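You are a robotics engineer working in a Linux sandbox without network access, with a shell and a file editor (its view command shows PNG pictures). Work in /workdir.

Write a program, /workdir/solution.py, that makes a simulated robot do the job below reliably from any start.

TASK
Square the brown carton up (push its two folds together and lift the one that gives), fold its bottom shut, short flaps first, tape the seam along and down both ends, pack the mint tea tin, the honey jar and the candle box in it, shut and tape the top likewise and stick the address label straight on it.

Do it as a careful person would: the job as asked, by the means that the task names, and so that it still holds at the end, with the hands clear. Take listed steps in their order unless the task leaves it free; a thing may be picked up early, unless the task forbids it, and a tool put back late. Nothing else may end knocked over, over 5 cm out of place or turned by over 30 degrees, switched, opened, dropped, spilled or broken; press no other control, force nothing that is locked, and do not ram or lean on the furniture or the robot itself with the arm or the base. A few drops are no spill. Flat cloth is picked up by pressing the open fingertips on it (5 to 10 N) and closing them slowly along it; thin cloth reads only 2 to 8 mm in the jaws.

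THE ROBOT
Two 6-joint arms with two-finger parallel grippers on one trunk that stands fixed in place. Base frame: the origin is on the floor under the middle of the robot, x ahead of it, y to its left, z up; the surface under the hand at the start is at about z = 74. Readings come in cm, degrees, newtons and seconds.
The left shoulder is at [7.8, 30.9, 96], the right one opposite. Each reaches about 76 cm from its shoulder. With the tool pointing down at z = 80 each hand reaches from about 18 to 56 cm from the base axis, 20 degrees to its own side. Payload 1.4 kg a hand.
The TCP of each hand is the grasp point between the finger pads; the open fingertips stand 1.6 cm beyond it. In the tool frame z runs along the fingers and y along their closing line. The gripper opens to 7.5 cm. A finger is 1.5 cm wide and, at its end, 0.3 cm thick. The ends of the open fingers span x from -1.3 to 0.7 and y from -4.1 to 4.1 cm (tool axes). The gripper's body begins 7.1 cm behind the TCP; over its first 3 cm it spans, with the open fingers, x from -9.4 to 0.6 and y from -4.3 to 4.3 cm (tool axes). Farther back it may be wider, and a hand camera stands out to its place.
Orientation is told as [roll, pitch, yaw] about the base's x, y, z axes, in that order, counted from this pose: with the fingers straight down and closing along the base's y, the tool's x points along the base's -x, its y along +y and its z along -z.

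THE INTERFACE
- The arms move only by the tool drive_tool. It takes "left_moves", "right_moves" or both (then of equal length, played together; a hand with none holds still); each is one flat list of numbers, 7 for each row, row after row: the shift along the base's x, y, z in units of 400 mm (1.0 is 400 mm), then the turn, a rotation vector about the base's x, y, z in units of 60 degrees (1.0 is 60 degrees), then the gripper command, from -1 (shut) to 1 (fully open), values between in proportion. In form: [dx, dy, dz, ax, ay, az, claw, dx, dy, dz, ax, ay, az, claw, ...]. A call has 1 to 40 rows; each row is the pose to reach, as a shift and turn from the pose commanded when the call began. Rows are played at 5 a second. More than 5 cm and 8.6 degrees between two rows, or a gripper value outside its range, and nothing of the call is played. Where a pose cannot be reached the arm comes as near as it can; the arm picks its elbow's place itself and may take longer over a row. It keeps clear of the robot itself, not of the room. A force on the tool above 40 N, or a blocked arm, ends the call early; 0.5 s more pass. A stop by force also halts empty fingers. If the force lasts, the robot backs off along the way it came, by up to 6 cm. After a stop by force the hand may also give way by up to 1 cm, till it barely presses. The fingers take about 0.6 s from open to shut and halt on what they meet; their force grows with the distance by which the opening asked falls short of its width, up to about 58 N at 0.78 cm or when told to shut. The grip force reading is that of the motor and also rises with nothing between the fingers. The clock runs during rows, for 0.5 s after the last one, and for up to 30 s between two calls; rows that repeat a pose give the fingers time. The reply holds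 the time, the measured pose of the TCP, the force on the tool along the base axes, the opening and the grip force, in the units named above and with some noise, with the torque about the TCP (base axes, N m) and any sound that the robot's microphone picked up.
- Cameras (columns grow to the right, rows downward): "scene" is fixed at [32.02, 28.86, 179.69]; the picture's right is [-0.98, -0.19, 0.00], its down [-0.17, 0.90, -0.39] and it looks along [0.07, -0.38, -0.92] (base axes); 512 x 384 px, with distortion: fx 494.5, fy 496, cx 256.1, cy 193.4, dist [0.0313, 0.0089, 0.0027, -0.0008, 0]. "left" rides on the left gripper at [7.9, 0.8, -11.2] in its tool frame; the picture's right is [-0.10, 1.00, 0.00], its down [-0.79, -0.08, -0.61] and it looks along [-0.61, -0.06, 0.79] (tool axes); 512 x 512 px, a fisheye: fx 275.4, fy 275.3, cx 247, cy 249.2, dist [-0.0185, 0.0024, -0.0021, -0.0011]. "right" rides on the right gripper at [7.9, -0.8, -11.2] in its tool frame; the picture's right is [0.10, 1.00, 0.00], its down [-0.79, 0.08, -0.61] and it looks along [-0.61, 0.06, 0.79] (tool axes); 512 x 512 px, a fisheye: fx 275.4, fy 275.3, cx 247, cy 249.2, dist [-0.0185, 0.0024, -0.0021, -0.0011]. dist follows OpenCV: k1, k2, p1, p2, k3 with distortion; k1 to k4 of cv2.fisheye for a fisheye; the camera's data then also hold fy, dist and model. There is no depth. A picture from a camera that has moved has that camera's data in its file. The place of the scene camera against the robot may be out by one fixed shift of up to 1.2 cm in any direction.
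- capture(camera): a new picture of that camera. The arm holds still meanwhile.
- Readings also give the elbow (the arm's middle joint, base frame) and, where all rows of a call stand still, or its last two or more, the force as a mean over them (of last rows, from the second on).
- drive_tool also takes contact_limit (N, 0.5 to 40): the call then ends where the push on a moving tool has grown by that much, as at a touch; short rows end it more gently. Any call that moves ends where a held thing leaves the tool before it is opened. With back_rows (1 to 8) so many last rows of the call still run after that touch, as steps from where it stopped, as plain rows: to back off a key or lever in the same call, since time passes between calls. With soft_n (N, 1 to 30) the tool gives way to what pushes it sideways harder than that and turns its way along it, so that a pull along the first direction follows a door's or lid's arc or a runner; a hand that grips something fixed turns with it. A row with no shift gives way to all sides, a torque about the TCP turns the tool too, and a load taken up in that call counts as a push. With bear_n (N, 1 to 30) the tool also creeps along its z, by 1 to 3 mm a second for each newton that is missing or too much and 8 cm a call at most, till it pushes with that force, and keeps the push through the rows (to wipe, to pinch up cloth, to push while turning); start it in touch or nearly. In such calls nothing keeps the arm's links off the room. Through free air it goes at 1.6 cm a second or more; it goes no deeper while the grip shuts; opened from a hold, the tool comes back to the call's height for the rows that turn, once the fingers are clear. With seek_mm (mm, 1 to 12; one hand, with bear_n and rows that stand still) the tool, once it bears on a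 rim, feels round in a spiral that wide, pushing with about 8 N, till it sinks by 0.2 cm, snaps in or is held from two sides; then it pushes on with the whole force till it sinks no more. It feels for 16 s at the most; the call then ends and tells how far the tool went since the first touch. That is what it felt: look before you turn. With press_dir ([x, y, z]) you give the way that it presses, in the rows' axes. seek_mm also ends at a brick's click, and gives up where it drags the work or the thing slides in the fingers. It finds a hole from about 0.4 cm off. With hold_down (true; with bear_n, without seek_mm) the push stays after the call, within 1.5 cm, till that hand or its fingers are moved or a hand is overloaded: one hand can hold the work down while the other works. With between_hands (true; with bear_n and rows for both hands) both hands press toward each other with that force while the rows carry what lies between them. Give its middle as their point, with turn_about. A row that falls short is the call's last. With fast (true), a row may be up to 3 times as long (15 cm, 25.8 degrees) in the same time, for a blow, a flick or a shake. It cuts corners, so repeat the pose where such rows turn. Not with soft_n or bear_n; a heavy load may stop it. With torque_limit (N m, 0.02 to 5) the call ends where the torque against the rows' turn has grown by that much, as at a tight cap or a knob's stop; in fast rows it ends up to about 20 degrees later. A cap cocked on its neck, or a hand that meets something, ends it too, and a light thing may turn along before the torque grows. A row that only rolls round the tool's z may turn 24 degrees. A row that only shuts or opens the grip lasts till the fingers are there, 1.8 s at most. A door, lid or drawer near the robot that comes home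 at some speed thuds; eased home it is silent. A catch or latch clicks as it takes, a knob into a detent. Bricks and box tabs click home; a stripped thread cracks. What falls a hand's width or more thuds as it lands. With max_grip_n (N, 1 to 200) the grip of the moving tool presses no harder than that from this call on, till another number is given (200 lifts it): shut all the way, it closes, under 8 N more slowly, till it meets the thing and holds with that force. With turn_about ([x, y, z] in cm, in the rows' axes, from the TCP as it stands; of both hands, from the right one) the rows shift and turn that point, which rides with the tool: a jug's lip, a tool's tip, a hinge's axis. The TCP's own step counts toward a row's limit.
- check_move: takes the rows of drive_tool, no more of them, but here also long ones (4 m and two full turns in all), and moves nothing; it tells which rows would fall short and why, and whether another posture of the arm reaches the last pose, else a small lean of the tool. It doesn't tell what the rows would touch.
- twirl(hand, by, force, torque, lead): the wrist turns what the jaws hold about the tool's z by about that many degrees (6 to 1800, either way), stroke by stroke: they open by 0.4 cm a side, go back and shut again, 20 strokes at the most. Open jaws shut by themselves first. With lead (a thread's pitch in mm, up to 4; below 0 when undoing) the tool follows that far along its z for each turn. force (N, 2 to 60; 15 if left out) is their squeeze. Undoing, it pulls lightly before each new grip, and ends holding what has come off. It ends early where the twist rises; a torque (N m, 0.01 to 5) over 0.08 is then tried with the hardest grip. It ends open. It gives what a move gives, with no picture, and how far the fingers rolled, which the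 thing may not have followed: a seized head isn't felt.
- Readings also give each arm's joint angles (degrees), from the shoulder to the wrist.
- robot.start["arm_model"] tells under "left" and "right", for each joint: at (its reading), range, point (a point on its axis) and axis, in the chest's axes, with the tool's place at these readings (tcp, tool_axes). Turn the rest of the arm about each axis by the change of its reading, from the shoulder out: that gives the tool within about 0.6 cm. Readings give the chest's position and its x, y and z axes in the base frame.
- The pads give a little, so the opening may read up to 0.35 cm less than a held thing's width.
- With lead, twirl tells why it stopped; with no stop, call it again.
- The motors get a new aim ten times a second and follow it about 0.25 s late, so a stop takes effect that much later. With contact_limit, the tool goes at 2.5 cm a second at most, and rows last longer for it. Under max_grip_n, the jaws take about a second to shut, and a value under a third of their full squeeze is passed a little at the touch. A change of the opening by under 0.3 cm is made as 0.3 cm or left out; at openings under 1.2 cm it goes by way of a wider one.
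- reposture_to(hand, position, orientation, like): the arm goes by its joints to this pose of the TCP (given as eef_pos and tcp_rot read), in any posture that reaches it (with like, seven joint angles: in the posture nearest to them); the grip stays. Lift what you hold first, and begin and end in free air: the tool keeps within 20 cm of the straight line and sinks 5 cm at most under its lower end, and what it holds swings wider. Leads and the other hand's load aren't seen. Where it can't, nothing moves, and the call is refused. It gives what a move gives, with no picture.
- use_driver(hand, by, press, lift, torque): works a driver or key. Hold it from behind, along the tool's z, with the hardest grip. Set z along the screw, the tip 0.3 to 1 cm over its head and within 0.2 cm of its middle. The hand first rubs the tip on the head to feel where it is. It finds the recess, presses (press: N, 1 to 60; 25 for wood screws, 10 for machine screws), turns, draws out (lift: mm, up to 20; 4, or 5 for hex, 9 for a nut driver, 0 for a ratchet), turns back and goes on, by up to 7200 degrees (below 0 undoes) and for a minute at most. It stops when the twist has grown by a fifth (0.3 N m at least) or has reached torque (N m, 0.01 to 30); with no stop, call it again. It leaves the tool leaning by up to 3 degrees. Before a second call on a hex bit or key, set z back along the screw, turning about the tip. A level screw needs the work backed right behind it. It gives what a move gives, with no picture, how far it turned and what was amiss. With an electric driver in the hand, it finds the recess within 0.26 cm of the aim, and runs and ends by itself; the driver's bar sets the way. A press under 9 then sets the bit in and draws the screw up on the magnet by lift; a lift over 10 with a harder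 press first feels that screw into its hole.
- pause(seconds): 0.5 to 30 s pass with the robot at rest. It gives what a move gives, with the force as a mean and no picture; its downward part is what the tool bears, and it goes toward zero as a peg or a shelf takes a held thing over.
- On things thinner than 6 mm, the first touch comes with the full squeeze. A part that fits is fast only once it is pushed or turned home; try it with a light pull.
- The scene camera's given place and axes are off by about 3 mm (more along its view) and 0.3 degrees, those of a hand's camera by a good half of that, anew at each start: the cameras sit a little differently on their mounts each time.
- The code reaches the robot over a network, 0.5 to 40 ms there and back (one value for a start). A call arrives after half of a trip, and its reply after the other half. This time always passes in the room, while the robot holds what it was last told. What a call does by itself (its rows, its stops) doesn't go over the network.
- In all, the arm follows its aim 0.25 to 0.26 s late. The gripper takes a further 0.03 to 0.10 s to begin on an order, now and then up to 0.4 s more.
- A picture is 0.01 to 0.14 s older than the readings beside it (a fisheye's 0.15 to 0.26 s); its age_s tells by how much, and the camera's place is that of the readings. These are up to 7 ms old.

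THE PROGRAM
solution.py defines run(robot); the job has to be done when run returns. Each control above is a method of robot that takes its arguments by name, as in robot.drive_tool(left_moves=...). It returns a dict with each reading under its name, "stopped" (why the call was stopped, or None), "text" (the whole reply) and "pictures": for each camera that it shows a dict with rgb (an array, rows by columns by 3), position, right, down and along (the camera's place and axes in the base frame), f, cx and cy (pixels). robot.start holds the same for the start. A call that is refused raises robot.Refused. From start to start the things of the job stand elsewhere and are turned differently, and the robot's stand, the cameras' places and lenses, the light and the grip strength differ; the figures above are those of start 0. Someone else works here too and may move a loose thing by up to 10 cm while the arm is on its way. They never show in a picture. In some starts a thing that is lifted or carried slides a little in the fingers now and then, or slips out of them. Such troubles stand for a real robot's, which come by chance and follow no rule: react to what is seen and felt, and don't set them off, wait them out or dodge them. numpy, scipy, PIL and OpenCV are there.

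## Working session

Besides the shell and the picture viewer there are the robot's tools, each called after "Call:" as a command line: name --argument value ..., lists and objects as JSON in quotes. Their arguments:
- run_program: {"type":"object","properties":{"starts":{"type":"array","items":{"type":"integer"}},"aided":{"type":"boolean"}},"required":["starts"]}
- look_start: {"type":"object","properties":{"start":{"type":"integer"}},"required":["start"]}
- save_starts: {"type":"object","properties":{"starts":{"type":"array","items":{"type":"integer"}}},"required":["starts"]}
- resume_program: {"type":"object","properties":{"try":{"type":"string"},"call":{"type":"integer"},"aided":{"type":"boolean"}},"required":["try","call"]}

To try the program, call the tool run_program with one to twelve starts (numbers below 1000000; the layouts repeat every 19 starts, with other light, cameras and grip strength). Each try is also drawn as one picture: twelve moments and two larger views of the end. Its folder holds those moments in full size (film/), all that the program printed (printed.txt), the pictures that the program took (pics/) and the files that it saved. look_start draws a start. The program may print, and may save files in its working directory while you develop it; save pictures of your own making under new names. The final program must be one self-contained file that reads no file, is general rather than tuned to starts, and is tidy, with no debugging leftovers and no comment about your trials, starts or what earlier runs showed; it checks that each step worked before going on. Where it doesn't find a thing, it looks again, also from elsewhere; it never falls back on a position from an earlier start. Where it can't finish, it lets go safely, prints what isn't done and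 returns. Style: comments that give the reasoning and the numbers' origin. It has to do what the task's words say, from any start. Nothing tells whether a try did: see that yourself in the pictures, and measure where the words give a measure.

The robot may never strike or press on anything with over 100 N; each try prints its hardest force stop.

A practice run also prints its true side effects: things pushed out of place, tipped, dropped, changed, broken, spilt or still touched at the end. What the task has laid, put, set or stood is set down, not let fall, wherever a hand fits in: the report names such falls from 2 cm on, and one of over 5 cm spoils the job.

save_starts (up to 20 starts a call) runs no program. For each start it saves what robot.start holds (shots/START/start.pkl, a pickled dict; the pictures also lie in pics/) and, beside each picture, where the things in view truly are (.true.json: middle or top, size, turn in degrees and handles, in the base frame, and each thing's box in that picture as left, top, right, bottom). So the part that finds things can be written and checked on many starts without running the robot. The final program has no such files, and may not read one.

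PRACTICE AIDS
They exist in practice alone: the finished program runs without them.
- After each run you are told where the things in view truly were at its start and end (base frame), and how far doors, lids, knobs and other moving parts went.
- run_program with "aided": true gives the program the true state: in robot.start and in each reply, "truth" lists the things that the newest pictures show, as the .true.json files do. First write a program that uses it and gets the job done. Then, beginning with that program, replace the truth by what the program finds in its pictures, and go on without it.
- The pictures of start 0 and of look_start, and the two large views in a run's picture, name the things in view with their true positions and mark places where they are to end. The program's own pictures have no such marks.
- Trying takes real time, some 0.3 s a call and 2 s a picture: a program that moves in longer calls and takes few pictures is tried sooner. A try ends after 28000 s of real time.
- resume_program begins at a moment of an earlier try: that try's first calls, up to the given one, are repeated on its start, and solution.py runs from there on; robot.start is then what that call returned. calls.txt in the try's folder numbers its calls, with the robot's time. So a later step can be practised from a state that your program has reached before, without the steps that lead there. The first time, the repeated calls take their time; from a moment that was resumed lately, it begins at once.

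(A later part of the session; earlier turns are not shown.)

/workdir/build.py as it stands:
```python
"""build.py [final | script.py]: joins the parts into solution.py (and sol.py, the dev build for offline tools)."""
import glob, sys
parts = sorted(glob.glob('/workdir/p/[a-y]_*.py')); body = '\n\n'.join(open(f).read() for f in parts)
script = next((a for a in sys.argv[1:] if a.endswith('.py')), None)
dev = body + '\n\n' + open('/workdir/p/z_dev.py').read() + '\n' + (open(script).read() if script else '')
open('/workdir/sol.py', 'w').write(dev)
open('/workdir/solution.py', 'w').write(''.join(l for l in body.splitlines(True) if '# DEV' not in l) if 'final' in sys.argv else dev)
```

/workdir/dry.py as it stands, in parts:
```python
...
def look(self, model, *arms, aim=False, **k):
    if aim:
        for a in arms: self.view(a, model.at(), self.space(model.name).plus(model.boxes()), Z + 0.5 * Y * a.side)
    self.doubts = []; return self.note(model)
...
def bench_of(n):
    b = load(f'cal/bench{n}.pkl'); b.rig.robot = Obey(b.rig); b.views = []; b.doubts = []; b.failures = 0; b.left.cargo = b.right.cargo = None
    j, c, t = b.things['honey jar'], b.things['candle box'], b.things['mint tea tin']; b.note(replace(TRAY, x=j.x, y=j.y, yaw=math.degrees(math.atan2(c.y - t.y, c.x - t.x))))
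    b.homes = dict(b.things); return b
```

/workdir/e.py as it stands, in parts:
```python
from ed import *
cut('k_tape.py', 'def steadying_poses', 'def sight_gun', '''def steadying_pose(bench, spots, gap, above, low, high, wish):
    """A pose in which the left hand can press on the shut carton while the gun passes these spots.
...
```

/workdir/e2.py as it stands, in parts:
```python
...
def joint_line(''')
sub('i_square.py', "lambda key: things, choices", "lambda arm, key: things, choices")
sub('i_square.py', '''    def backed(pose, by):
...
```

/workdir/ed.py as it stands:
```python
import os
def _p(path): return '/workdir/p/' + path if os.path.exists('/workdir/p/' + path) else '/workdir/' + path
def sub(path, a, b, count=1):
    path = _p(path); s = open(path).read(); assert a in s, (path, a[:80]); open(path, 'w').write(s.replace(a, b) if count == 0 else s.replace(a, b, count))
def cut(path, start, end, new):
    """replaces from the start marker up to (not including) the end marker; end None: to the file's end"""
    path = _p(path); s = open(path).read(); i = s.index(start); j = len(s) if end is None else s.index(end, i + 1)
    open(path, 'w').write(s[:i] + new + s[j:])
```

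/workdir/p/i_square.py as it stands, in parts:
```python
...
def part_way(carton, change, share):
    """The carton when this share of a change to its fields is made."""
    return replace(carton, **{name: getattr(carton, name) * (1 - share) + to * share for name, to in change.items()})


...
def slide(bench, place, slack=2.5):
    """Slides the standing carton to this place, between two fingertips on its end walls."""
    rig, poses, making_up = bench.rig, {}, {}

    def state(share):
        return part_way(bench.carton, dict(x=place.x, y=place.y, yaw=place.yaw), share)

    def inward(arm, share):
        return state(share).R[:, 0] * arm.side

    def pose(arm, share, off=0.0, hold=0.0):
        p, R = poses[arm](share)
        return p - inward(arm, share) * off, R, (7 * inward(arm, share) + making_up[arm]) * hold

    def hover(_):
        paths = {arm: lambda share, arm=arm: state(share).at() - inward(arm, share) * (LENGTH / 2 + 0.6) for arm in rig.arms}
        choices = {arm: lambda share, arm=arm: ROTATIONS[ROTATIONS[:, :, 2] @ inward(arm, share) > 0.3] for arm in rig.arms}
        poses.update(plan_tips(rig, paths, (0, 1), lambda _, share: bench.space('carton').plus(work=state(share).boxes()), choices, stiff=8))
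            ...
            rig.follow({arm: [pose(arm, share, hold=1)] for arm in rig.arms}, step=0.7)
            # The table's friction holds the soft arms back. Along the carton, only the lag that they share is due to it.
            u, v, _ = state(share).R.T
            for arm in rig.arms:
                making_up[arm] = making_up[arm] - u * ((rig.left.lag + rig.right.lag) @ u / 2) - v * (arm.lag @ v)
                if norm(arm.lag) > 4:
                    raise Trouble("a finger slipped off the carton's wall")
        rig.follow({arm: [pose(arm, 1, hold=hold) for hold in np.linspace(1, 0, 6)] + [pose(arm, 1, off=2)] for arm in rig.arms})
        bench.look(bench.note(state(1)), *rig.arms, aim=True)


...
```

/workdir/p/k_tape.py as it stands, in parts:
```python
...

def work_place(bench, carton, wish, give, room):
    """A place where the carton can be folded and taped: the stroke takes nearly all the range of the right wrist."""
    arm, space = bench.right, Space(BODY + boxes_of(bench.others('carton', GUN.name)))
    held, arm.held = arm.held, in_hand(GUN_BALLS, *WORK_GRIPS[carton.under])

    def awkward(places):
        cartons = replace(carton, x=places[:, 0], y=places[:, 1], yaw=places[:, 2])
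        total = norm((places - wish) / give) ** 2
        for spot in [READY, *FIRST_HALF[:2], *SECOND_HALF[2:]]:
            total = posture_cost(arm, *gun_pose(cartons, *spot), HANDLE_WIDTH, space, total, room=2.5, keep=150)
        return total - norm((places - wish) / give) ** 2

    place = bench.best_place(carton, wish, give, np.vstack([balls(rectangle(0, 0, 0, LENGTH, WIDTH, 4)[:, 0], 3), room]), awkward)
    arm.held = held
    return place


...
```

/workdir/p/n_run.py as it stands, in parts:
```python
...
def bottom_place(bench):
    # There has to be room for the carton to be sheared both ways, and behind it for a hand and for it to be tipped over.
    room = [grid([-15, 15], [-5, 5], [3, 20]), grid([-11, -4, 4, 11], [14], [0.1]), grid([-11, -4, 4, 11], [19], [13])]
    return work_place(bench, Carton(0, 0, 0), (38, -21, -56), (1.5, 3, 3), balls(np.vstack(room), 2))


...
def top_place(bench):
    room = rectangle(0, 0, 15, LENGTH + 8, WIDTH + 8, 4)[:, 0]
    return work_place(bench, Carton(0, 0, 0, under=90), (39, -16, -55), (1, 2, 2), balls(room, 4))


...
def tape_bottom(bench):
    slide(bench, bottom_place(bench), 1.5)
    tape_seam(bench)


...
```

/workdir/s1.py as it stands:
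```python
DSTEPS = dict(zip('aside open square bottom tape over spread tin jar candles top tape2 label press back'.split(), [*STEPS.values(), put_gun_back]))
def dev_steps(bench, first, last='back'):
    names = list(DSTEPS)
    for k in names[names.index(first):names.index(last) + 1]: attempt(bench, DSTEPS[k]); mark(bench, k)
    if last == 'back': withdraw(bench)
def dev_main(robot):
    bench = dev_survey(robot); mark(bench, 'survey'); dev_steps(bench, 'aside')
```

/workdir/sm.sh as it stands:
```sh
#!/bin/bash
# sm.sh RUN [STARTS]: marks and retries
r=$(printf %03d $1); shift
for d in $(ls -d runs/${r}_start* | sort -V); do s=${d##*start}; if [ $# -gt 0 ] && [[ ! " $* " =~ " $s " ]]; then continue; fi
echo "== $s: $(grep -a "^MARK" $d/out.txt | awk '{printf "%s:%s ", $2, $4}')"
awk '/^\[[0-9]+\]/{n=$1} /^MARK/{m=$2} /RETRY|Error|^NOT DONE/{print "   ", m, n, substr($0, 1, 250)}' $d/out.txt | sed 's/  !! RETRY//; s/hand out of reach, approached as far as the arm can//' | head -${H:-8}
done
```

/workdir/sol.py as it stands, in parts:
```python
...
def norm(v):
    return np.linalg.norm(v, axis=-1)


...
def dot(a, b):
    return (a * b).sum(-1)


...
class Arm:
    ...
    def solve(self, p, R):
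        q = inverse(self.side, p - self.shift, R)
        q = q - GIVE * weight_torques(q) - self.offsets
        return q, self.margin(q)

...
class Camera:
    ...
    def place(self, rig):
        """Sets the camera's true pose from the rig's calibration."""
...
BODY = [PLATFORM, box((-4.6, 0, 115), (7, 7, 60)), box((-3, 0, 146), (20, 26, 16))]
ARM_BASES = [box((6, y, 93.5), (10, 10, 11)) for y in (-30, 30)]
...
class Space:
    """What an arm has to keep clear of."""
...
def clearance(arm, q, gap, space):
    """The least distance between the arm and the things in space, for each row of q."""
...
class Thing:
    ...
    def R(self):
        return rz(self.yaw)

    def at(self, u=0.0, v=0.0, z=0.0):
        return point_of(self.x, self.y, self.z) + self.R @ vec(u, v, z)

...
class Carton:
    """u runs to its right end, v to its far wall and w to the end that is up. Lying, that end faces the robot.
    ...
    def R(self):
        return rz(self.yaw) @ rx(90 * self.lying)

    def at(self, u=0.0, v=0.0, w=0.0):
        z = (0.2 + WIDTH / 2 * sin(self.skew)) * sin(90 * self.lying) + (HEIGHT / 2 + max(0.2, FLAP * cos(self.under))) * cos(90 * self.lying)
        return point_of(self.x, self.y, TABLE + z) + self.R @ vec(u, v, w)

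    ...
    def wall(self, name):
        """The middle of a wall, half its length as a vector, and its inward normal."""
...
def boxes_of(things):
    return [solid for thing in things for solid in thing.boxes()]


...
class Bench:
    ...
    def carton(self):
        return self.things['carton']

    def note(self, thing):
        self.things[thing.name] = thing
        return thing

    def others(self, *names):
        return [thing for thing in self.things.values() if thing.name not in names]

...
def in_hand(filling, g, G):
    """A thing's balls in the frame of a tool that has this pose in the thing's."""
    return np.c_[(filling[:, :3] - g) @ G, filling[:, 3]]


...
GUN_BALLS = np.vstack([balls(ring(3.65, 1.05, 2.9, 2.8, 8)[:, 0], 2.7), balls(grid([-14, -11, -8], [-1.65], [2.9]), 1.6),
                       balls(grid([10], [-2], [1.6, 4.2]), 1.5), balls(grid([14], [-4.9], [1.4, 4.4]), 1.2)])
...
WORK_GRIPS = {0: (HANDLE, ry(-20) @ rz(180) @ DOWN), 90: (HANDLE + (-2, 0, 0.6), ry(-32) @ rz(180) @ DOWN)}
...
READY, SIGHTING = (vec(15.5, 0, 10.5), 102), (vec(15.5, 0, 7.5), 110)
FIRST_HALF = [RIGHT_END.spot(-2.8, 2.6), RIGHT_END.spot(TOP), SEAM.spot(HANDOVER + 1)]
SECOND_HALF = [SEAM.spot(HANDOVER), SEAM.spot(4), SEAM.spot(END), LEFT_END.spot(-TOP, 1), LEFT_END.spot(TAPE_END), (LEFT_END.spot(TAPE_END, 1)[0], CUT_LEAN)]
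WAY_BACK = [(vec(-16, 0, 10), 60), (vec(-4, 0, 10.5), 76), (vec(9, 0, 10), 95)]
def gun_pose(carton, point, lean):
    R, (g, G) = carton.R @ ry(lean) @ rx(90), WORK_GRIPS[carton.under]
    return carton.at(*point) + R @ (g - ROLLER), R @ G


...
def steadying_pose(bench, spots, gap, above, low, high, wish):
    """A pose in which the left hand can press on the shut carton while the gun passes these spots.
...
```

View /workdir/v/a.png

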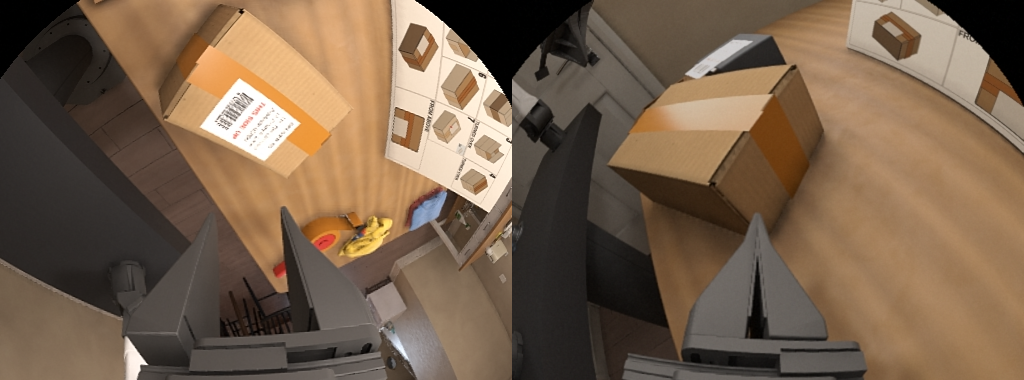

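```bash
cd /workdir && cat > e1.py <<'EOF'
from ed import *
sub('i_square.py', '''    rig, poses, making_up = bench.rig, {}, {}

    def state(share):
        return part_way(bench.carton, dict(x=place.x, y=place.y, yaw=place.yaw), share)

    def inward(arm, share):
        return state(share).R[:, 0] * arm.side
''', '''    rig, aim, poses, making_up = bench.rig, dict(x=place.x, y=place.y, yaw=place.yaw), {}, {}

    def state(share):
        return part_way(bench.carton, aim, share)

    def inward(arm, share):
        return state(share).wall(arm.name)[2]
''')
sub('i_square.py', '''        bench.look(bench.note(state(1)), *rig.arms, aim=True)
''', '''        found = bench.look(bench.note(state(1)), *rig.arms, aim=True)
        # The carton settles a little askew between the fingers, and will do the same again.
        aim = {name: to + np.clip(getattr(place, name) - getattr(found, name), -4, 4) * 0.8 for name, to in aim.items()}
''')
EOF
python3 e1.py; python3 build.py s1.py; cat > t8.py <<'EOF'
from dry import *
b = bench_of(int(sys.argv[1])); under = int(sys.argv[2])
for k in ('mint tea tin', 'honey jar', 'candle box')[:3 * (under > 0)] + ('tape gun',): b.things.pop(k)
b.right.held = in_hand(GUN_BALLS, *WORK_GRIPS[under])
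for x, y in eval(sys.argv[3]):
    s = f'{x} {y}: '
    for yaw in (-48, -52, -56, -60):
        c = b.note(Carton(x, y, yaw, under=under, left=90, right=90, near=45, far=45)); out = io.StringIO()
        with contextlib.redirect_stdout(out), suppress(Trouble):
            steadying_pose(b, SECOND_HALF + WAY_BACK[:2], 0, 4, (-9, 5.2, -120, 10, -180), (4, 6, 30, 75, 180), (-5, 5.5, -45, 30, 0))
        sp = Space(BODY + boxes_of(b.others('carton'))); qs = [b.right.solve(*gun_pose(c, *spot)) for spot in [READY, *FIRST_HALF[:2], *SECOND_HALF[2:], WAY_BACK[0]]]
        m = [q[1] for q in qs]; cl = [clearance(b.right, q[0], 2.17, sp)[0] for q in qs]
        s += f'| b{out.getvalue().split()[-1]:>4} m{min(m):3.0f}@{np.argmin(m)} c{min(cl):4.1f}@{np.argmin(cl)} '
    print(s, flush=True)
EOF
python3 t8.py 6 90 "[(37,-16),(39,-16),(41,-16),(37,-20),(39,-20),(41,-20),(37,-24),(39,-24)]" > /tmp/a.txt & python3 t8.py 18 90 "[(37,-16),(39,-16),(41,-16),(37,-20),(39,-20),(41,-20),(37,-24),(39,-24)]"; wait; cat /tmp/a.txt
```

```text
37 -16: | b   0 m 12@4 c-5.1@4 | b   1 m 12@4 c-3.6@4 | b  11 m 12@4 c-1.7@4 | b  58 m 12@4 c 0.3@4 
39 -16: | b   0 m 13@4 c-3.3@4 | b   1 m 13@4 c-1.7@4 | b  22 m 13@4 c-0.2@4 | b  85 m 12@4 c 1.6@5 
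41 -16: | b   0 m -0@1 c-1.3@4 | b   3 m 14@4 c 0.0@4 | b  22 m 13@4 c 1.4@4 | b 102 m 13@4 c 1.8@5 
37 -20: | b   0 m  1@1 c-5.4@4 | b   0 m 12@1 c-4.0@4 | b   1 m 12@4 c-2.1@4 | b   8 m 12@4 c-0.5@4 
39 -20: | b   0 m-21@1 c-3.3@4 | b   0 m  7@1 c-1.9@4 | b   1 m 13@4 c-0.3@4 | b  14 m 12@4 c 1.3@4 
41 -20: | b   0 m-21@1 c-1.3@4 | b   0 m-11@1 c 0.1@4 | b   3 m 13@4 c 1.4@4 | b  19 m 13@4 c 1.8@5 
37 -24: | b   0 m-21@1 c-5.6@4 | b   0 m-21@1 c-4.1@4 | b   0 m  2@1 c-2.4@4 | b   1 m 11@1 c-0.5@4 
39 -24: | b   0 m-21@1 c-3.7@4 | b   0 m-21@1 c-1.9@4 | b   0 m -7@1 c-0.3@4 | b   1 m 11@1 c 1.3@4 
37 -16: | b   0 m  4@1 c-1.4@4 | b   0 m 16@4 c-0.1@4 | b   1 m 15@4 c 1.4@4 | b  14 m 15@4 c 1.8@5 
39 -16: | b   0 m-21@1 c 0.4@4 | b   1 m 10@1 c 1.4@5 | b   3 m 17@4 c 1.7@5 | b  29 m 16@4 c 1.7@5 
41 -16: | b   0 m-21@1 c 1.4@5 | b   1 m -7@1 c 1.6@5 | b   4 m 16@1 c 1.7@5 | b  56 m 17@4 c 1.7@5 
37 -20: | b   0 m-21@1 c-1.5@4 | b   0 m -5@1 c-0.1@4 | b   0 m 15@4 c 1.4@4 | b   1 m 15@4 c 1.7@5 
39 -20: | b   0 m-21@1 c 0.4@4 | b   0 m-21@1 c 1.4@5 | b   1 m  5@1 c 1.6@5 | b   4 m 16@4 c 1.7@5 
41 -20: | b   0 m-21@1 c 1.3@5 | b   0 m-21@1 c 1.6@5 | b   1 m-21@1 c 1.6@5 | b   8 m 13@1 c 1.7@5 
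37 -24: | b   0 m-21@1 c-1.6@4 | b   0 m-21@1 c-0.1@4 | b   0 m-21@1 c 1.3@5 | b   1 m  6@1 c 1.6@5 
39 -24: | b   0 m-21@1 c 0.8@4 | b   0 m-21@1 c 1.3@5 | b   0 m-21@1 c 1.6@5 | b   1 m -9@1 c 1.6@5 
```

```bash
cd /workdir && cat > e1.py <<'EOF'
from ed import *
sub('k_tape.py', 'def work_place(bench, carton, wish, give, room):', 'def work_place(bench, carton, room):')
sub('k_tape.py', '''    held, arm.held = arm.held, in_hand(GUN_BALLS, *WORK_GRIPS[carton.under])
''', '''    held, arm.held = arm.held, in_hand(GUN_BALLS, *WORK_GRIPS[carton.under])
    wish, give = (38, -21, -56), (1.5, 3, 3)
''')
sub('k_tape.py', '''        total = norm((places - wish) / give) ** 2
''', '''        # The left arm holds the carton from the far side, and must not have to reach across the right hand's way.
        beyond = dot(ARM_BASES[1][0] - cartons.at(), cartons.R[..., 1])
        total = norm((places - wish) / give) ** 2 + np.maximum(1 - beyond, 0) ** 2 / 2
''')
sub('n_run.py', "(38, -21, -56), (1.5, 3, 3), ", "")
sub('n_run.py', "(39, -16, -55), (1, 2, 2), ", "")
sub('n_run.py', "_place(bench), 1.5)", "_place(bench), 1.4 - bench.failures / 8)", 0)
EOF
python3 e1.py; python3 build.py s1.py; cat > t9.py <<'EOF'
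from dry import *
for n in map(int, sys.argv[1:]):
    s = f'{n}: '
    for under, pl in ((0, bottom_place), (90, top_place)):
        b = bench_of(n)
        for k in ('mint tea tin', 'honey jar', 'candle box')[:3 * (under > 0)] + ('tape gun',): b.things.pop(k)
        out = io.StringIO()
        with contextlib.redirect_stdout(out), suppress(Trouble):
            c = b.note(replace(pl(b), left=90, right=90, near=45, far=45)); b.right.held = in_hand(GUN_BALLS, *WORK_GRIPS[under])
            steadying_pose(b, SECOND_HALF + WAY_BACK[:2], 0, 4, (-9, 5.2, -120, 10, -180), (4, 6, 30, 75, 180), (-5, 5.5, -45, 30, 0))
        sp = Space(BODY + boxes_of(b.others('carton'))); qs = [b.right.solve(*gun_pose(c, *spot)) for spot in [READY, *FIRST_HALF[:2], *SECOND_HALF[2:], WAY_BACK[0]]]
        m = [q[1] for q in qs]; cl = [clearance(b.right, q[0], 2.17, sp)[0] for q in qs]
        s += f'| {c.x:.0f} {c.y:.0f} {c.yaw:.0f} b{out.getvalue().split()[-1]:>3} m{min(m):3.0f}@{np.argmin(m)} c{min(cl):4.1f}@{np.argmin(cl)} '
    print(s, flush=True)
EOF
python3 t9.py 0 1 2 3 4 5 6 7 8 > /tmp/a.txt 2>&1 & python3 t9.py 9 10 11 12 13 14 15 16 17 18; wait; cat /tmp/a.txt
```

```text
9: | 36 -25 -59 b  0 m 14@4 c 2.2@4 | 37 -25 -60 b  1 m  9@1 c 2.4@4 
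10: | 38 -21 -56 b  0 m 15@1 c 2.5@4 | 39 -21 -57 b  1 m 13@1 c 1.1@5 
11: | 37 -26 -59 b  0 m 13@1 c 2.6@4 | 39 -21 -58 b  1 m 11@1 c 1.7@5 
12: | 38 -21 -56 b  0 m 14@1 c 2.9@4 | 39 -20 -57 b  1 m 10@1 c 2.2@5 
13: | 38 -21 -56 b  0 m 15@1 c 2.5@4 | 39 -21 -57 b  1 m 10@1 c 2.4@5 
14: | 37 -22 -56 b  0 m 15@1 c 2.6@4 | 37 -22 -59 b  1 m 11@1 c 2.2@5 
15: | 38 -22 -56 b  0 m 13@1 c 3.2@4 | 39 -21 -56 b  1 m 12@1 c 1.8@5 
16: | 38 -21 -54 b  0 m 15@1 c 2.7@4 | 38 -21 -57 b  1 m 11@1 c 1.7@5 
17: | 40 -22 -56 b  0 m 14@1 c 4.8@4 | 40 -19 -56 b  1 m 12@1 c 1.2@5 
18: | 39 -24 -59 b  1 m 12@4 c 2.2@4 | 41 -21 -57 b  2 m  7@1 c 1.8@5 
0: | 38 -21 -56 b  0 m 16@1 c 3.3@4 | 38 -20 -57 b  1 m 12@1 c 1.7@5 
1: | 37 -24 -59 b  0 m 12@1 c 2.1@4 | 38 -25 -61 b  1 m  9@1 c 1.4@5 
2: | 39 -22 -55 b  0 m 15@1 c 2.9@4 | 39 -21 -57 b  1 m 12@1 c 2.0@5 
3: | 38 -21 -56 b  0 m 16@1 c 2.8@4 | 38 -21 -57 b  1 m 15@1 c 2.0@5 
4: | 38 -22 -56 b  0 m 14@1 c 2.5@4 | 39 -21 -56 b  1 m 11@1 c 0.8@5 
5: | 38 -21 -56 b  1 m 16@1 c 3.2@4 | 38 -20 -57 b  1 m 11@1 c 2.0@5 
6: | 38 -21 -56 b  0 m 14@1 c 3.4@4 | 39 -20 -57 b  1 m 11@1 c 1.7@5 
7: | 38 -23 -57 b  0 m 15@1 c 2.6@4 | 37 -25 -60 b  1 m 13@1 c 1.9@5 
8: | 36 -23 -58 b  1 m 12@1 c 2.4@4 | 39 -20 -57 b  1 m 11@1 c 2.3@5 
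```

Call:
run_program --starts '[24,27,29,30,31,37]' --aided true

```text
start 24: the program ran to its end; ended at 1586 s after 1610 calls; force stops 0; side effects: none; picture: runs/111_start24/film.png
truly, at the start (base frame, cm): brown carton middle [43.8, -11.3, 74.2], turned -76.0 degrees; mint tea tin middle [36.4, 19.0, 78.0], turned 79.0 degrees; brown carton inside top [39.8, -12.3, 81.8], turned -76.0 degrees; honey jar middle [37.8, 26.3, 77.8], turned 79.0 degrees; candle box middle [39.2, 33.6, 77.1], turned 169.0 degrees; address label middle [54.4, 15.8, 81.5], turned -74.0 degrees; brown carton left bottom flap middle [35.0, -9.9, 74.8], turned to 0.0 degrees (shut 90.0, open 0.0); brown carton front bottom flap middle [35.5, -13.4, 74.2], turned to 0.0 degrees (shut 90.0, open 0.0); brown carton left wall middle [43.0, -7.9, 74.8], turned to 2.0 degrees (shut 90.0, open 0.0); gift tray middle [37.8, 26.3, 74.7], turned 79.0 degrees; brown carton left top flap middle [51.0, -6.0, 74.8], turned to 0.0 degrees (shut 90.0, open 0.0); brown carton back bottom flap middle [39.0, -27.9, 75.1], turned to 0.0 degrees (shut 90.0, open 0.0); brown carton front top flap middle [52.2, -9.3, 74.2], turned to 0.0 degrees (shut 90.0, open 0.0); brown carton back wall middle [47.4, -25.9, 75.1], turned to 178.0 degrees (shut 90.0, open 0.0); brown carton right bottom flap middle [40.2, -31.3, 74.4], turned to -0.0 degrees (shut 90.0, open 0.0); label feeder middle [56.9, 16.5, 77.7], turned -74.0 degrees
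truly, at the end (base frame, cm): address label middle [54.4, 15.8, 81.5], turned -74.0 degrees; red tape gun middle [44.7, -58.4, 76.9], turned 21.0 degrees; gift tray middle [37.8, 26.3, 74.7], turned 79.0 degrees; brown carton left wall middle [36.2, 10.8, 80.1], turned to 87.5 degrees (shut 90.0, open 0.0); brown carton left top flap middle [39.2, 8.3, 84.4], turned to 90.0 degrees (shut 90.0, open 0.0)
truly, parts that move: brown carton left bottom flap turns from 90 (shut) to 0 (open) degrees: 0 at the start, 0 to 159.5 on the way, 89.7 at the end; brown carton front bottom flap turns from 90 (shut) to 0 (open) degrees: 0 at the start, -56.3 to 90.5 on the way, 90 at the end; brown carton left wall turns from 90 (shut) to 0 (open) degrees: 2 at the start, 2 to 135 on the way, 87.5 at the end; brown carton left top flap turns from 90 (shut) to 0 (open) degrees: 0 at the start, -60 to 103.4 on the way, 90 at the end; brown carton back bottom flap turns from 90 (shut) to 0 (open) degrees: 0 at the start, -51.2 to 90.4 on the way, 90 at the end; brown carton front top flap turns from 90 (shut) to 0 (open) degrees: 0 at the start, -47 to 90.3 on the way, 90.3 at the end; brown carton back wall turns from 90 (shut) to 0 (open) degrees: 178 at the start, 45 to 178 on the way, 92.5 at the end; brown carton right bottom flap turns from 90 (shut) to 0 (open) degrees: -0 at the start, -0 to 156 on the way, 89.7 at the end
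EXC
wall 2413 cpu 104

start 27: the program ran to its end; ended at 1712 s after 1732 calls; force stops 0; side effects: none; picture: runs/111_start27/film.png
truly, at the start (base frame, cm): mint tea tin middle [26.8, 19.5, 78.0], turned -85.0 degrees; brown carton inside top [30.8, -17.6, 81.8], turned -119.0 degrees; honey jar middle [27.4, 12.1, 77.8], turned -85.0 degrees; candle box middle [28.1, 4.8, 77.1], turned 5.0 degrees; address label middle [43.6, 6.5, 81.5], turned -94.0 degrees; brown carton left wall middle [36.2, -16.6, 74.8], turned to 2.0 degrees (shut 90.0, open 0.0); gift tray middle [27.4, 12.1, 74.7], turned -85.0 degrees; brown carton left bottom flap middle [29.0, -12.6, 74.8], turned to 0.0 degrees (shut 90.0, open 0.0); brown carton front bottom flap middle [26.9, -15.5, 74.2], turned to 0.0 degrees (shut 90.0, open 0.0); brown carton left top flap middle [43.4, -20.7, 74.8], turned to 0.0 degrees (shut 90.0, open 0.0); brown carton front top flap middle [42.0, -23.9, 74.2], turned to 0.0 degrees (shut 90.0, open 0.0); brown carton back wall middle [27.1, -32.8, 75.1], turned to 178.0 degrees (shut 90.0, open 0.0); brown carton back bottom flap middle [19.6, -28.5, 75.1], turned to 0.0 degrees (shut 90.0, open 0.0); brown carton back top flap middle [34.6, -37.0, 75.1], turned to 0.0 degrees (shut 90.0, open 0.0); label feeder middle [46.2, 6.4, 77.7], turned -94.0 degrees; leaflet middle [65.5, -7.0, 87.3], turned -90.0 degrees
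truly, at the end (base frame, cm): brown carton middle [44.8, -16.5, 79.0], turned -57.0 degrees; address label middle [36.5, -21.7, 84.0], turned -149.0 degrees; red tape gun middle [31.7, -55.5, 76.9], turned 7.0 degrees; brown carton back top flap middle [35.4, -23.2, 83.8], turned to 90.2 degrees (shut 90.0, open 0.0); brown carton right top flap middle [42.4, -27.2, 83.1], turned to 95.0 degrees (shut 90.0, open 0.0); brown carton back wall middle [32.2, -25.3, 79.0], turned to 92.4 degrees (shut 90.0, open 0.0); brown carton right wall middle [44.5, -30.3, 79.0], turned to 87.6 degrees (shut 90.0, open 0.0); brown carton front top flap middle [41.6, -18.6, 83.8], turned to 90.2 degrees (shut 90.0, open 0.0); brown carton left top flap middle [34.7, -14.6, 83.4], turned to 89.9 degrees (shut 90.0, open 0.0); brown carton left wall middle [32.5, -11.5, 79.0], turned to 87.6 degrees (shut 90.0, open 0.0)
truly, parts that move: brown carton left wall turns from 90 (shut) to 0 (open) degrees: 2 at the start, 2 to 135 on the way, 87.6 at the end; brown carton left bottom flap turns from 90 (shut) to 0 (open) degrees: 0 at the start, 0 to 157.2 on the way, 89.7 at the end; brown carton front bottom flap turns from 90 (shut) to 0 (open) degrees: 0 at the start, -56.3 to 90.5 on the way, 90 at the end; brown carton left top flap turns from 90 (shut) to 0 (open) degrees: 0 at the start, -107.3 to 106.5 on the way, 89.9 at the end; brown carton front top flap turns from 90 (shut) to 0 (open) degrees: 0 at the start, -60.2 to 90.2 on the way, 90.2 at the end; brown carton back wall turns from 90 (shut) to 0 (open) degrees: 178 at the start, 45 to 178 on the way, 92.4 at the end; brown carton back bottom flap turns from 90 (shut) to 0 (open) degrees: 0 at the start, -50.1 to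 90.5 on the way, 90 at the end; brown carton back top flap turns from 90 (shut) to 0 (open) degrees: 0 at the start, -63.8 to 90.4 on the way, 90.2 at the end
wall 2591 cpu 105

start 29: the program ran to its end; ended at 1604 s after 1659 calls; force stops 0; side effects: none; picture: runs/111_start29/film.png
truly, at the start (base frame, cm): brown carton middle [44.2, -20.5, 74.2], turned -89.0 degrees; mint tea tin middle [30.5, 5.9, 78.0], turned 1.0 degrees; brown carton inside top [40.0, -20.6, 81.8], turned -89.0 degrees; honey jar middle [37.9, 6.1, 77.8], turned 1.0 degrees; candle box middle [45.3, 6.2, 77.1], turned 91.0 degrees; address label middle [55.4, 10.3, 81.5], turned -78.0 degrees; brown carton left bottom flap middle [35.9, -17.2, 74.8], turned to 0.0 degrees (shut 90.0, open 0.0); brown carton front bottom flap middle [35.6, -20.7, 74.2], turned to 0.0 degrees (shut 90.0, open 0.0); brown carton left wall middle [44.1, -17.0, 74.8], turned to 2.0 degrees (shut 90.0, open 0.0); brown carton back bottom flap middle [35.9, -35.7, 75.1], turned to 0.0 degrees (shut 90.0, open 0.0); brown carton back wall middle [44.6, -35.5, 75.1], turned to 178.0 degrees (shut 90.0, open 0.0); brown carton left top flap middle [52.4, -16.8, 74.8], turned to 0.0 degrees (shut 90.0, open 0.0); brown carton front top flap middle [52.8, -20.3, 74.2], turned to 0.0 degrees (shut 90.0, open 0.0); brown carton back top flap middle [53.2, -35.3, 75.1], turned to 0.0 degrees (shut 90.0, open 0.0); gift tray middle [37.9, 6.1, 74.7], turned 1.0 degrees; red tape gun middle [43.2, -54.5, 76.9], turned 18.0 degrees
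truly, at the end (base frame, cm): brown carton middle [45.7, -17.3, 79.0], turned -59.0 degrees; address label middle [37.3, -23.0, 84.0], turned -149.0 degrees; brown carton back top flap middle [36.2, -23.9, 83.8], turned to 90.2 degrees (shut 90.0, open 0.0); brown carton right top flap middle [43.0, -28.0, 83.2], turned to 93.1 degrees (shut 90.0, open 0.0); brown carton back wall middle [32.9, -25.8, 79.0], turned to 92.6 degrees (shut 90.0, open 0.0); brown carton right wall middle [45.1, -31.2, 79.0], turned to 87.4 degrees (shut 90.0, open 0.0); red tape gun middle [43.3, -54.8, 76.9], turned 18.0 degrees; brown carton front top flap middle [42.4, -19.3, 83.8], turned to 90.2 degrees (shut 90.0, open 0.0); brown carton left top flap middle [35.6, -15.2, 83.4], turned to 89.9 degrees (shut 90.0, open 0.0); brown carton left wall middle [33.5, -12.0, 79.0], turned to 87.4 degrees (shut 90.0, open 0.0)
truly, parts that move: brown carton left bottom flap turns from 90 (shut) to 0 (open) degrees: 0 at the start, 0 to 156.8 on the way, 89.7 at the end; brown carton front bottom flap turns from 90 (shut) to 0 (open) degrees: 0 at the start, -54.9 to 90.5 on the way, 90 at the end; brown carton left wall turns from 90 (shut) to 0 (open) degrees: 2 at the start, 2 to 135 on the way, 87.4 at the end; brown carton back bottom flap turns from 90 (shut) to 0 (open) degrees: 0 at the start, -50.9 to 90.1 on the way, 90 at the end; brown carton back wall turns from 90 (shut) to 0 (open) degrees: 178 at the start, 45 to 178 on the way, 92.6 at the end; brown carton left top flap turns from 90 (shut) to 0 (open) degrees: 0 at the start, -60.5 to 104.3 on the way, 89.9 at the end; brown carton front top flap turns from 90 (shut) to 0 (open) degrees: 0 at the start, -54.4 to 90.3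 on the way, 90.2 at the end; brown carton back top flap turns from 90 (shut) to 0 (open) degrees: 0 at the start, -58.7 to 90.4 on the way, 90.2 at the end
wall 2451 cpu 97

start 30: the program ran to its end; ended at 1527 s after 1565 calls; force stops 0; side effects: none; picture: runs/111_start30/film.png
truly, at the start (base frame, cm): brown carton middle [33.3, -10.8, 74.2], turned -102.0 degrees; mint tea tin middle [26.4, 31.3, 78.0], turned -98.0 degrees; brown carton inside top [29.2, -9.9, 81.8], turned -102.0 degrees; honey jar middle [25.4, 24.0, 77.8], turned -98.0 degrees; candle box middle [24.5, 16.6, 77.1], turned -8.0 degrees; address label middle [41.7, 19.3, 81.5], turned -65.0 degrees; brown carton left bottom flap middle [26.0, -5.7, 74.8], turned to 0.0 degrees (shut 90.0, open 0.0); brown carton front bottom flap middle [24.9, -9.0, 74.2], turned to 0.0 degrees (shut 90.0, open 0.0); brown carton left wall middle [34.1, -7.4, 74.8], turned to 2.0 degrees (shut 90.0, open 0.0); brown carton left top flap middle [42.1, -9.1, 74.8], turned to 0.0 degrees (shut 90.0, open 0.0); brown carton front top flap middle [41.8, -12.6, 74.2], turned to 0.0 degrees (shut 90.0, open 0.0); label feeder middle [44.1, 20.4, 77.7], turned -65.0 degrees; gift tray middle [25.4, 24.0, 74.7], turned -98.0 degrees; brown carton back bottom flap middle [21.8, -23.7, 75.1], turned to 0.0 degrees (shut 90.0, open 0.0); brown carton back wall middle [30.2, -25.5, 75.1], turned to 178.0 degrees (shut 90.0, open 0.0); brown carton right bottom flap middle [21.4, -27.2, 74.4], turned to -0.0 degrees (shut 90.0, open 0.0)
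truly, at the end (base frame, cm): brown carton middle [46.2, -17.0, 79.0], turned -59.0 degrees; address label middle [37.7, -22.5, 84.0], turned -149.0 degrees; red tape gun middle [35.1, -48.3, 76.9], turned 17.0 degrees; brown carton back top flap middle [36.7, -23.5, 83.8], turned to 90.2 degrees (shut 90.0, open 0.0); brown carton right top flap middle [43.5, -27.6, 83.0], turned to 96.9 degrees (shut 90.0, open 0.0); brown carton back wall middle [33.4, -25.5, 79.0], turned to 92.5 degrees (shut 90.0, open 0.0); brown carton right wall middle [45.6, -30.8, 79.0], turned to 87.5 degrees (shut 90.0, open 0.0); brown carton front top flap middle [42.9, -18.9, 83.8], turned to 90.0 degrees (shut 90.0, open 0.0); gift tray middle [25.4, 24.0, 74.7], turned -98.0 degrees; brown carton left top flap middle [36.1, -14.9, 83.4], turned to 89.9 degrees (shut 90.0, open 0.0); label feeder middle [44.1, 20.4, 77.7], turned -65.0 degrees; brown carton left wall middle [33.9, -11.7, 79.0], turned to 87.5 degrees (shut 90.0, open 0.0); yellow t-shirt middle [51.7, -68.7, 76.3], its own corners (two of the hem, then the upper outer ends) [[53.7, -77.5, 74.2], [59.6, -70.5, 75.5], [60.5, -63.1, 75.1], [41.6, -72.1, 74.1]], the middle of its top edge [55.0, -57.9, 75.4], 24% lying open
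truly, parts that move: brown carton left bottom flap turns from 90 (shut) to 0 (open) degrees: 0 at the start, -5.4 to 150 on the way, 89.7 at the end; brown carton front bottom flap turns from 90 (shut) to 0 (open) degrees: 0 at the start, -56.2 to 90.4 on the way, 90 at the end; brown carton left wall turns from 90 (shut) to 0 (open) degrees: 2 at the start, 2 to 135 on the way, 87.5 at the end; brown carton left top flap turns from 90 (shut) to 0 (open) degrees: 0 at the start, -58.8 to 105.3 on the way, 89.9 at the end; brown carton front top flap turns from 90 (shut) to 0 (open) degrees: 0 at the start, -55.6 to 90 on the way, 90 at the end; brown carton back bottom flap turns from 90 (shut) to 0 (open) degrees: 0 at the start, -50.4 to 90.4 on the way, 90 at the end; brown carton back wall turns from 90 (shut) to 0 (open) degrees: 178 at the start, 45 to 178 on the way, 92.5 at the end; brown carton right bottom flap turns from 90 (shut) to 0 (open) degrees: -0 at the start, -5.9 to 154.7 on the way, 89.7 at the end
wall 2436 cpu 87

start 31: the program ran to its end; ended at 1560 s after 1585 calls; force stops 0; side effects: none; picture: runs/111_start31/film.png
truly, at the start (base frame, cm): brown carton middle [35.8, -4.8, 74.2], turned -92.0 degrees; mint tea tin middle [32.3, 28.3, 78.0], turned -75.0 degrees; brown carton inside top [31.6, -4.6, 81.8], turned -92.0 degrees; honey jar middle [34.3, 21.2, 77.8], turned -75.0 degrees; candle box middle [36.2, 14.1, 77.1], turned 15.0 degrees; address label middle [49.5, 25.7, 81.5], turned -84.0 degrees; brown carton left bottom flap middle [27.7, -1.0, 74.8], turned to 0.0 degrees (shut 90.0, open 0.0); brown carton front bottom flap middle [27.1, -4.4, 74.2], turned to 0.0 degrees (shut 90.0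, open 0.0); brown carton left wall middle [35.9, -1.3, 74.8], turned to 2.0 degrees (shut 90.0, open 0.0); gift tray middle [34.3, 21.2, 74.7], turned -75.0 degrees; brown carton back bottom flap middle [26.6, -19.4, 75.1], turned to 0.0 degrees (shut 90.0, open 0.0); brown carton back wall middle [35.2, -19.8, 75.1], turned to 178.0 degrees (shut 90.0, open 0.0); brown carton left top flap middle [44.1, -1.6, 74.8], turned to 0.0 degrees (shut 90.0, open 0.0); brown carton front top flap middle [44.4, -5.1, 74.2], turned to 0.0 degrees (shut 90.0, open 0.0); label feeder middle [52.1, 26.0, 77.7], turned -84.0 degrees; brown carton back top flap middle [43.8, -20.1, 75.1], turned to 0.0 degrees (shut 90.0, open 0.0)
truly, at the end (base frame, cm): brown carton middle [45.1, -16.2, 79.0], turned -57.0 degrees; address label middle [36.5, -21.8, 84.0], turned -147.0 degrees; red tape gun middle [38.3, -44.0, 76.9], turned 23.0 degrees; brown carton back top flap middle [35.7, -23.0, 83.8], turned to 90.3 degrees (shut 90.0, open 0.0); brown carton right top flap middle [42.6, -26.9, 82.9], turned to 97.4 degrees (shut 90.0, open 0.0); brown carton back wall middle [32.5, -25.0, 79.0], turned to 92.5 degrees (shut 90.0, open 0.0); brown carton right wall middle [44.8, -30.0, 79.0], turned to 87.5 degrees (shut 90.0, open 0.0); brown carton front top flap middle [41.8, -18.3, 83.8], turned to 90.3 degrees (shut 90.0, open 0.0); brown carton left top flap middle [34.9, -14.3, 83.4], turned to 90.0 degrees (shut 90.0, open 0.0); gift tray middle [34.3, 21.2, 74.7], turned -75.0 degrees; label feeder middle [52.1, 26.0, 77.7], turned -84.0 degrees; brown carton left wall middle [32.7, -11.2, 79.0], turned to 87.5 degrees (shut 90.0, open 0.0)
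truly, parts that move: brown carton left bottom flap turns from 90 (shut) to 0 (open) degrees: 0 at the start, 0 to 154.6 on the way, 89.7 at the end; brown carton front bottom flap turns from 90 (shut) to 0 (open) degrees: 0 at the start, -55.9 to 90.4 on the way, 90 at the end; brown carton left wall turns from 90 (shut) to 0 (open) degrees: 2 at the start, 2 to 135 on the way, 87.5 at the end; brown carton back bottom flap turns from 90 (shut) to 0 (open) degrees: 0 at the start, -52.8 to 90.4 on the way, 90 at the end; brown carton back wall turns from 90 (shut) to 0 (open) degrees: 178 at the start, 45 to 178 on the way, 92.5 at the end; brown carton left top flap turns from 90 (shut) to 0 (open) degrees: 0 at the start, -57.1 to 104.8 on the way, 90 at the end; brown carton front top flap turns from 90 (shut) to 0 (open) degrees: 0 at the start, -58.7 to 90.3 on the way, 90.3 at the end; brown carton back top flap turns from 90 (shut) to 0 (open) degrees: 0 at the start, -50.4 to 90.5 on the way, 90.3 at the end
wall 2438 cpu 91

start 37: the program ran to its end; ended at 1308 s after 1310 calls; force stops 0; side effects: none; picture: runs/111_start37/film.png
truly, at the start (base frame, cm): brown carton middle [40.7, -8.1, 74.2], turned -85.0 degrees; mint tea tin middle [31.5, 24.4, 78.0], turned -90.0 degrees; brown carton inside top [36.5, -8.5, 81.8], turned -85.0 degrees; honey jar middle [31.5, 17.0, 77.8], turned -90.0 degrees; candle box middle [31.5, 9.6, 77.1], turned 0.0 degrees; address label middle [49.4, 17.0, 81.5], turned -90.0 degrees; brown carton front bottom flap middle [32.1, -8.8, 74.2], turned to 0.0 degrees (shut 90.0, open 0.0); brown carton left bottom flap middle [32.2, -5.3, 74.8], turned to 0.0 degrees (shut 90.0, open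 0.0); brown carton back bottom flap middle [33.3, -23.8, 75.1], turned to 0.0 degrees (shut 90.0, open 0.0); brown carton left wall middle [40.4, -4.6, 74.8], turned to 2.0 degrees (shut 90.0, open 0.0); brown carton back wall middle [41.9, -23.1, 75.1], turned to 178.0 degrees (shut 90.0, open 0.0); brown carton left top flap middle [48.7, -4.0, 74.8], turned to 0.0 degrees (shut 90.0, open 0.0); brown carton front top flap middle [49.3, -7.5, 74.2], turned to 0.0 degrees (shut 90.0, open 0.0); brown carton back top flap middle [50.5, -22.4, 75.1], turned to 0.0 degrees (shut 90.0, open 0.0); gift tray middle [31.5, 17.0, 74.7], turned -90.0 degrees; leaflet middle [69.0, -15.0, 87.3], turned -90.0 degrees
truly, at the end (base frame, cm): brown carton middle [32.4, -29.1, 86.4], turned -57.0 degrees; mint tea tin middle [31.5, 24.4, 78.0], turned -90.0 degrees; brown carton inside top [38.8, -25.0, 90.6], turned -57.0 degrees; honey jar middle [31.5, 17.0, 77.8], turned -90.0 degrees; candle box middle [31.5, 9.6, 77.1], turned 0.0 degrees; address label middle [49.4, 17.0, 81.5], turned -90.0 degrees; brown carton front bottom flap middle [35.6, -27.0, 91.2], turned to 90.2 degrees (shut 90.0, open 0.0); brown carton right bottom flap middle [43.0, -31.4, 90.2], turned to 98.8 degrees (shut 90.0, open 0.0); brown carton right wall middle [45.0, -34.6, 86.4], turned to 88.1 degrees (shut 90.0, open 0.0); brown carton back bottom flap middle [42.3, -23.3, 91.2], turned to 89.8 degrees (shut 90.0, open 0.0); brown carton left bottom flap middle [34.9, -19.0, 90.8], turned to 89.9 degrees (shut 90.0, open 0.0); brown carton front top flap middle [32.4, -29.1, 77.8], turned to 1.1 degrees (shut 90.0, open 0.0); brown carton left wall middle [32.9, -15.7, 86.4], turned to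 88.1 degrees (shut 90.0, open 0.0); brown carton back wall middle [45.6, -21.2, 86.4], turned to 91.9 degrees (shut 90.0, open 0.0); red tape gun middle [40.2, -58.4, 76.9], turned 15.0 degrees; brown carton left top flap middle [32.9, -15.7, 78.2], turned to -1.2 degrees (shut 90.0, open 0.0)
truly, parts that move: brown carton front bottom flap turns from 90 (shut) to 0 (open) degrees: 0 at the start, -53.3 to 90.4 on the way, 90.2 at the end; brown carton left bottom flap turns from 90 (shut) to 0 (open) degrees: 0 at the start, -6.9 to 148.1 on the way, 89.9 at the end; brown carton back bottom flap turns from 90 (shut) to 0 (open) degrees: 0 at the start, -51.2 to 90.4 on the way, 89.8 at the end; brown carton left wall turns from 90 (shut) to 0 (open) degrees: 2 at the start, 2 to 135 on the way, 88.1 at the end; brown carton back wall turns from 90 (shut) to 0 (open) degrees: 178 at the start, 45 to 178 on the way, 91.9 at the end; brown carton left top flap turns from 90 (shut) to 0 (open) degrees: 0 at the start, -1.4 to 0 on the way, -1.2 at the end; brown carton front top flap turns from 90 (shut) to 0 (open) degrees: 0 at the start, -1 to 5.2 on the way, 1.1 at the end; brown carton back top flap turns from 90 (shut) to 0 (open) degrees: 0 at the start, -1.7 to 1.9 on the way, -0 at the end
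EXC
wall 2163 cpu 78
```

```bash
cd /workdir && H=12 ./sm.sh 111 | sed 's/; no clear posture.*//' | cut -c1-190
```

```text
== 24: survey:121 aside:153 open:200 square:278 bottom:492 tape:697 over:773 spread:915 tin:998 jar:1044 candles:1090 top:1299 
    over [809]  the right hand is held up ['open_top', 'spread_flaps', 'bend_until', 'push_flaps', 'follow']
    spread [935]  stopped in row 4 (left hand): the held thing left the tool; the commanded pose is now the measured one ['<lambda>', 'pack', 'put_in', 'pick_up', 'shift', 'move', 'follow', 
    top [1480]  right hand would fall short: row 6, 7, 8, 9, 10, 11, 12 (row 6: the arm would meet the other arm; short by 1.1 cm and 1.0 degrees; another posture of the arm reaches the last
    top [1529]  the carton is not to be seen ['inspect', 'look']
    top [1554]  the carton is not to be seen ['inspect', 'look']
    top [1579]  the carton is not to be seen ['inspect', 'look']
    top [1604]  the carton is not to be seen ['inspect', 'look']
== 27: survey:121 aside:151 open:200 square:280 bottom:500 tape:677 over:795 spread:895 tin:941 jar:985 candles:1213 top:1416 tape2:1627 label:1672 press:1696 back:1726 
    jar [1011]  the carton has been moved ['<lambda>', 'pack', 'put_in']
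    jar [1103]  the carton has been moved ['<lambda>', 'pack', 'put_in']
== 29: survey:121 aside:155 open:202 square:280 bottom:557 tape:764 over:834 spread:936 tin:1035 jar:1073 candles:1138 top:1345 tape2:1552 label:1601 press:1625 back:1655 
    square [468]  the left hand is held up ['fold_bottom', 'fold_shut', 'push_flaps', 'follow']
    spread [964]  the carton has been moved ['<lambda>', 'pack', 'put_in']
    jar [1075]  the left hand cannot set the candle box into the carton ['<lambda>', 'pack', 'put_in', 'pick_up', 'approach', 'hover', 'grip', 'plan_packing']
== 30: survey:121 aside:153 open:200 square:282 bottom:492 tape:665 over:737 spread:839 tin:885 jar:927 candles:969 top:1239 tape2:1462 label:1505 press:1529 back:1559 
    candles [1047]  the right hand is held up ['fold_top', 'fold_shut', 'fold_short_top_flaps', 'push_flaps', 'follow']
== 31: survey:121 aside:151 open:198 square:315 bottom:531 tape:698 over:816 spread:918 tin:964 jar:1006 candles:1050 top:1257 tape2:1480 label:1523 press:1547 back:1581 
== 37: survey:121 aside:151 open:198 square:291 bottom:505 
    open [231]  the left arm cannot reach [ 45. -22. 102.] ['square_up', 'set_square', 'shear', '__init__', 'approach', 'bring', 'travel']
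    bottom [672]  the carton's left end is not taped ['tape_bottom', 'tape_seam', 'check_tape']
    bottom [825]  the tape gun does not roll along the carton ['tape_bottom', 'tape_seam', 'roll']
    bottom [980]  the tape gun does not roll along the carton ['tape_bottom', 'tape_seam', 'roll']
    bottom [1221]  the tape gun does not roll along the carton ['tape_bottom', 'tape_seam', 'roll']
    bottom [1304]  the carton has not come to its place ['tape_bottom', 'slide']
```

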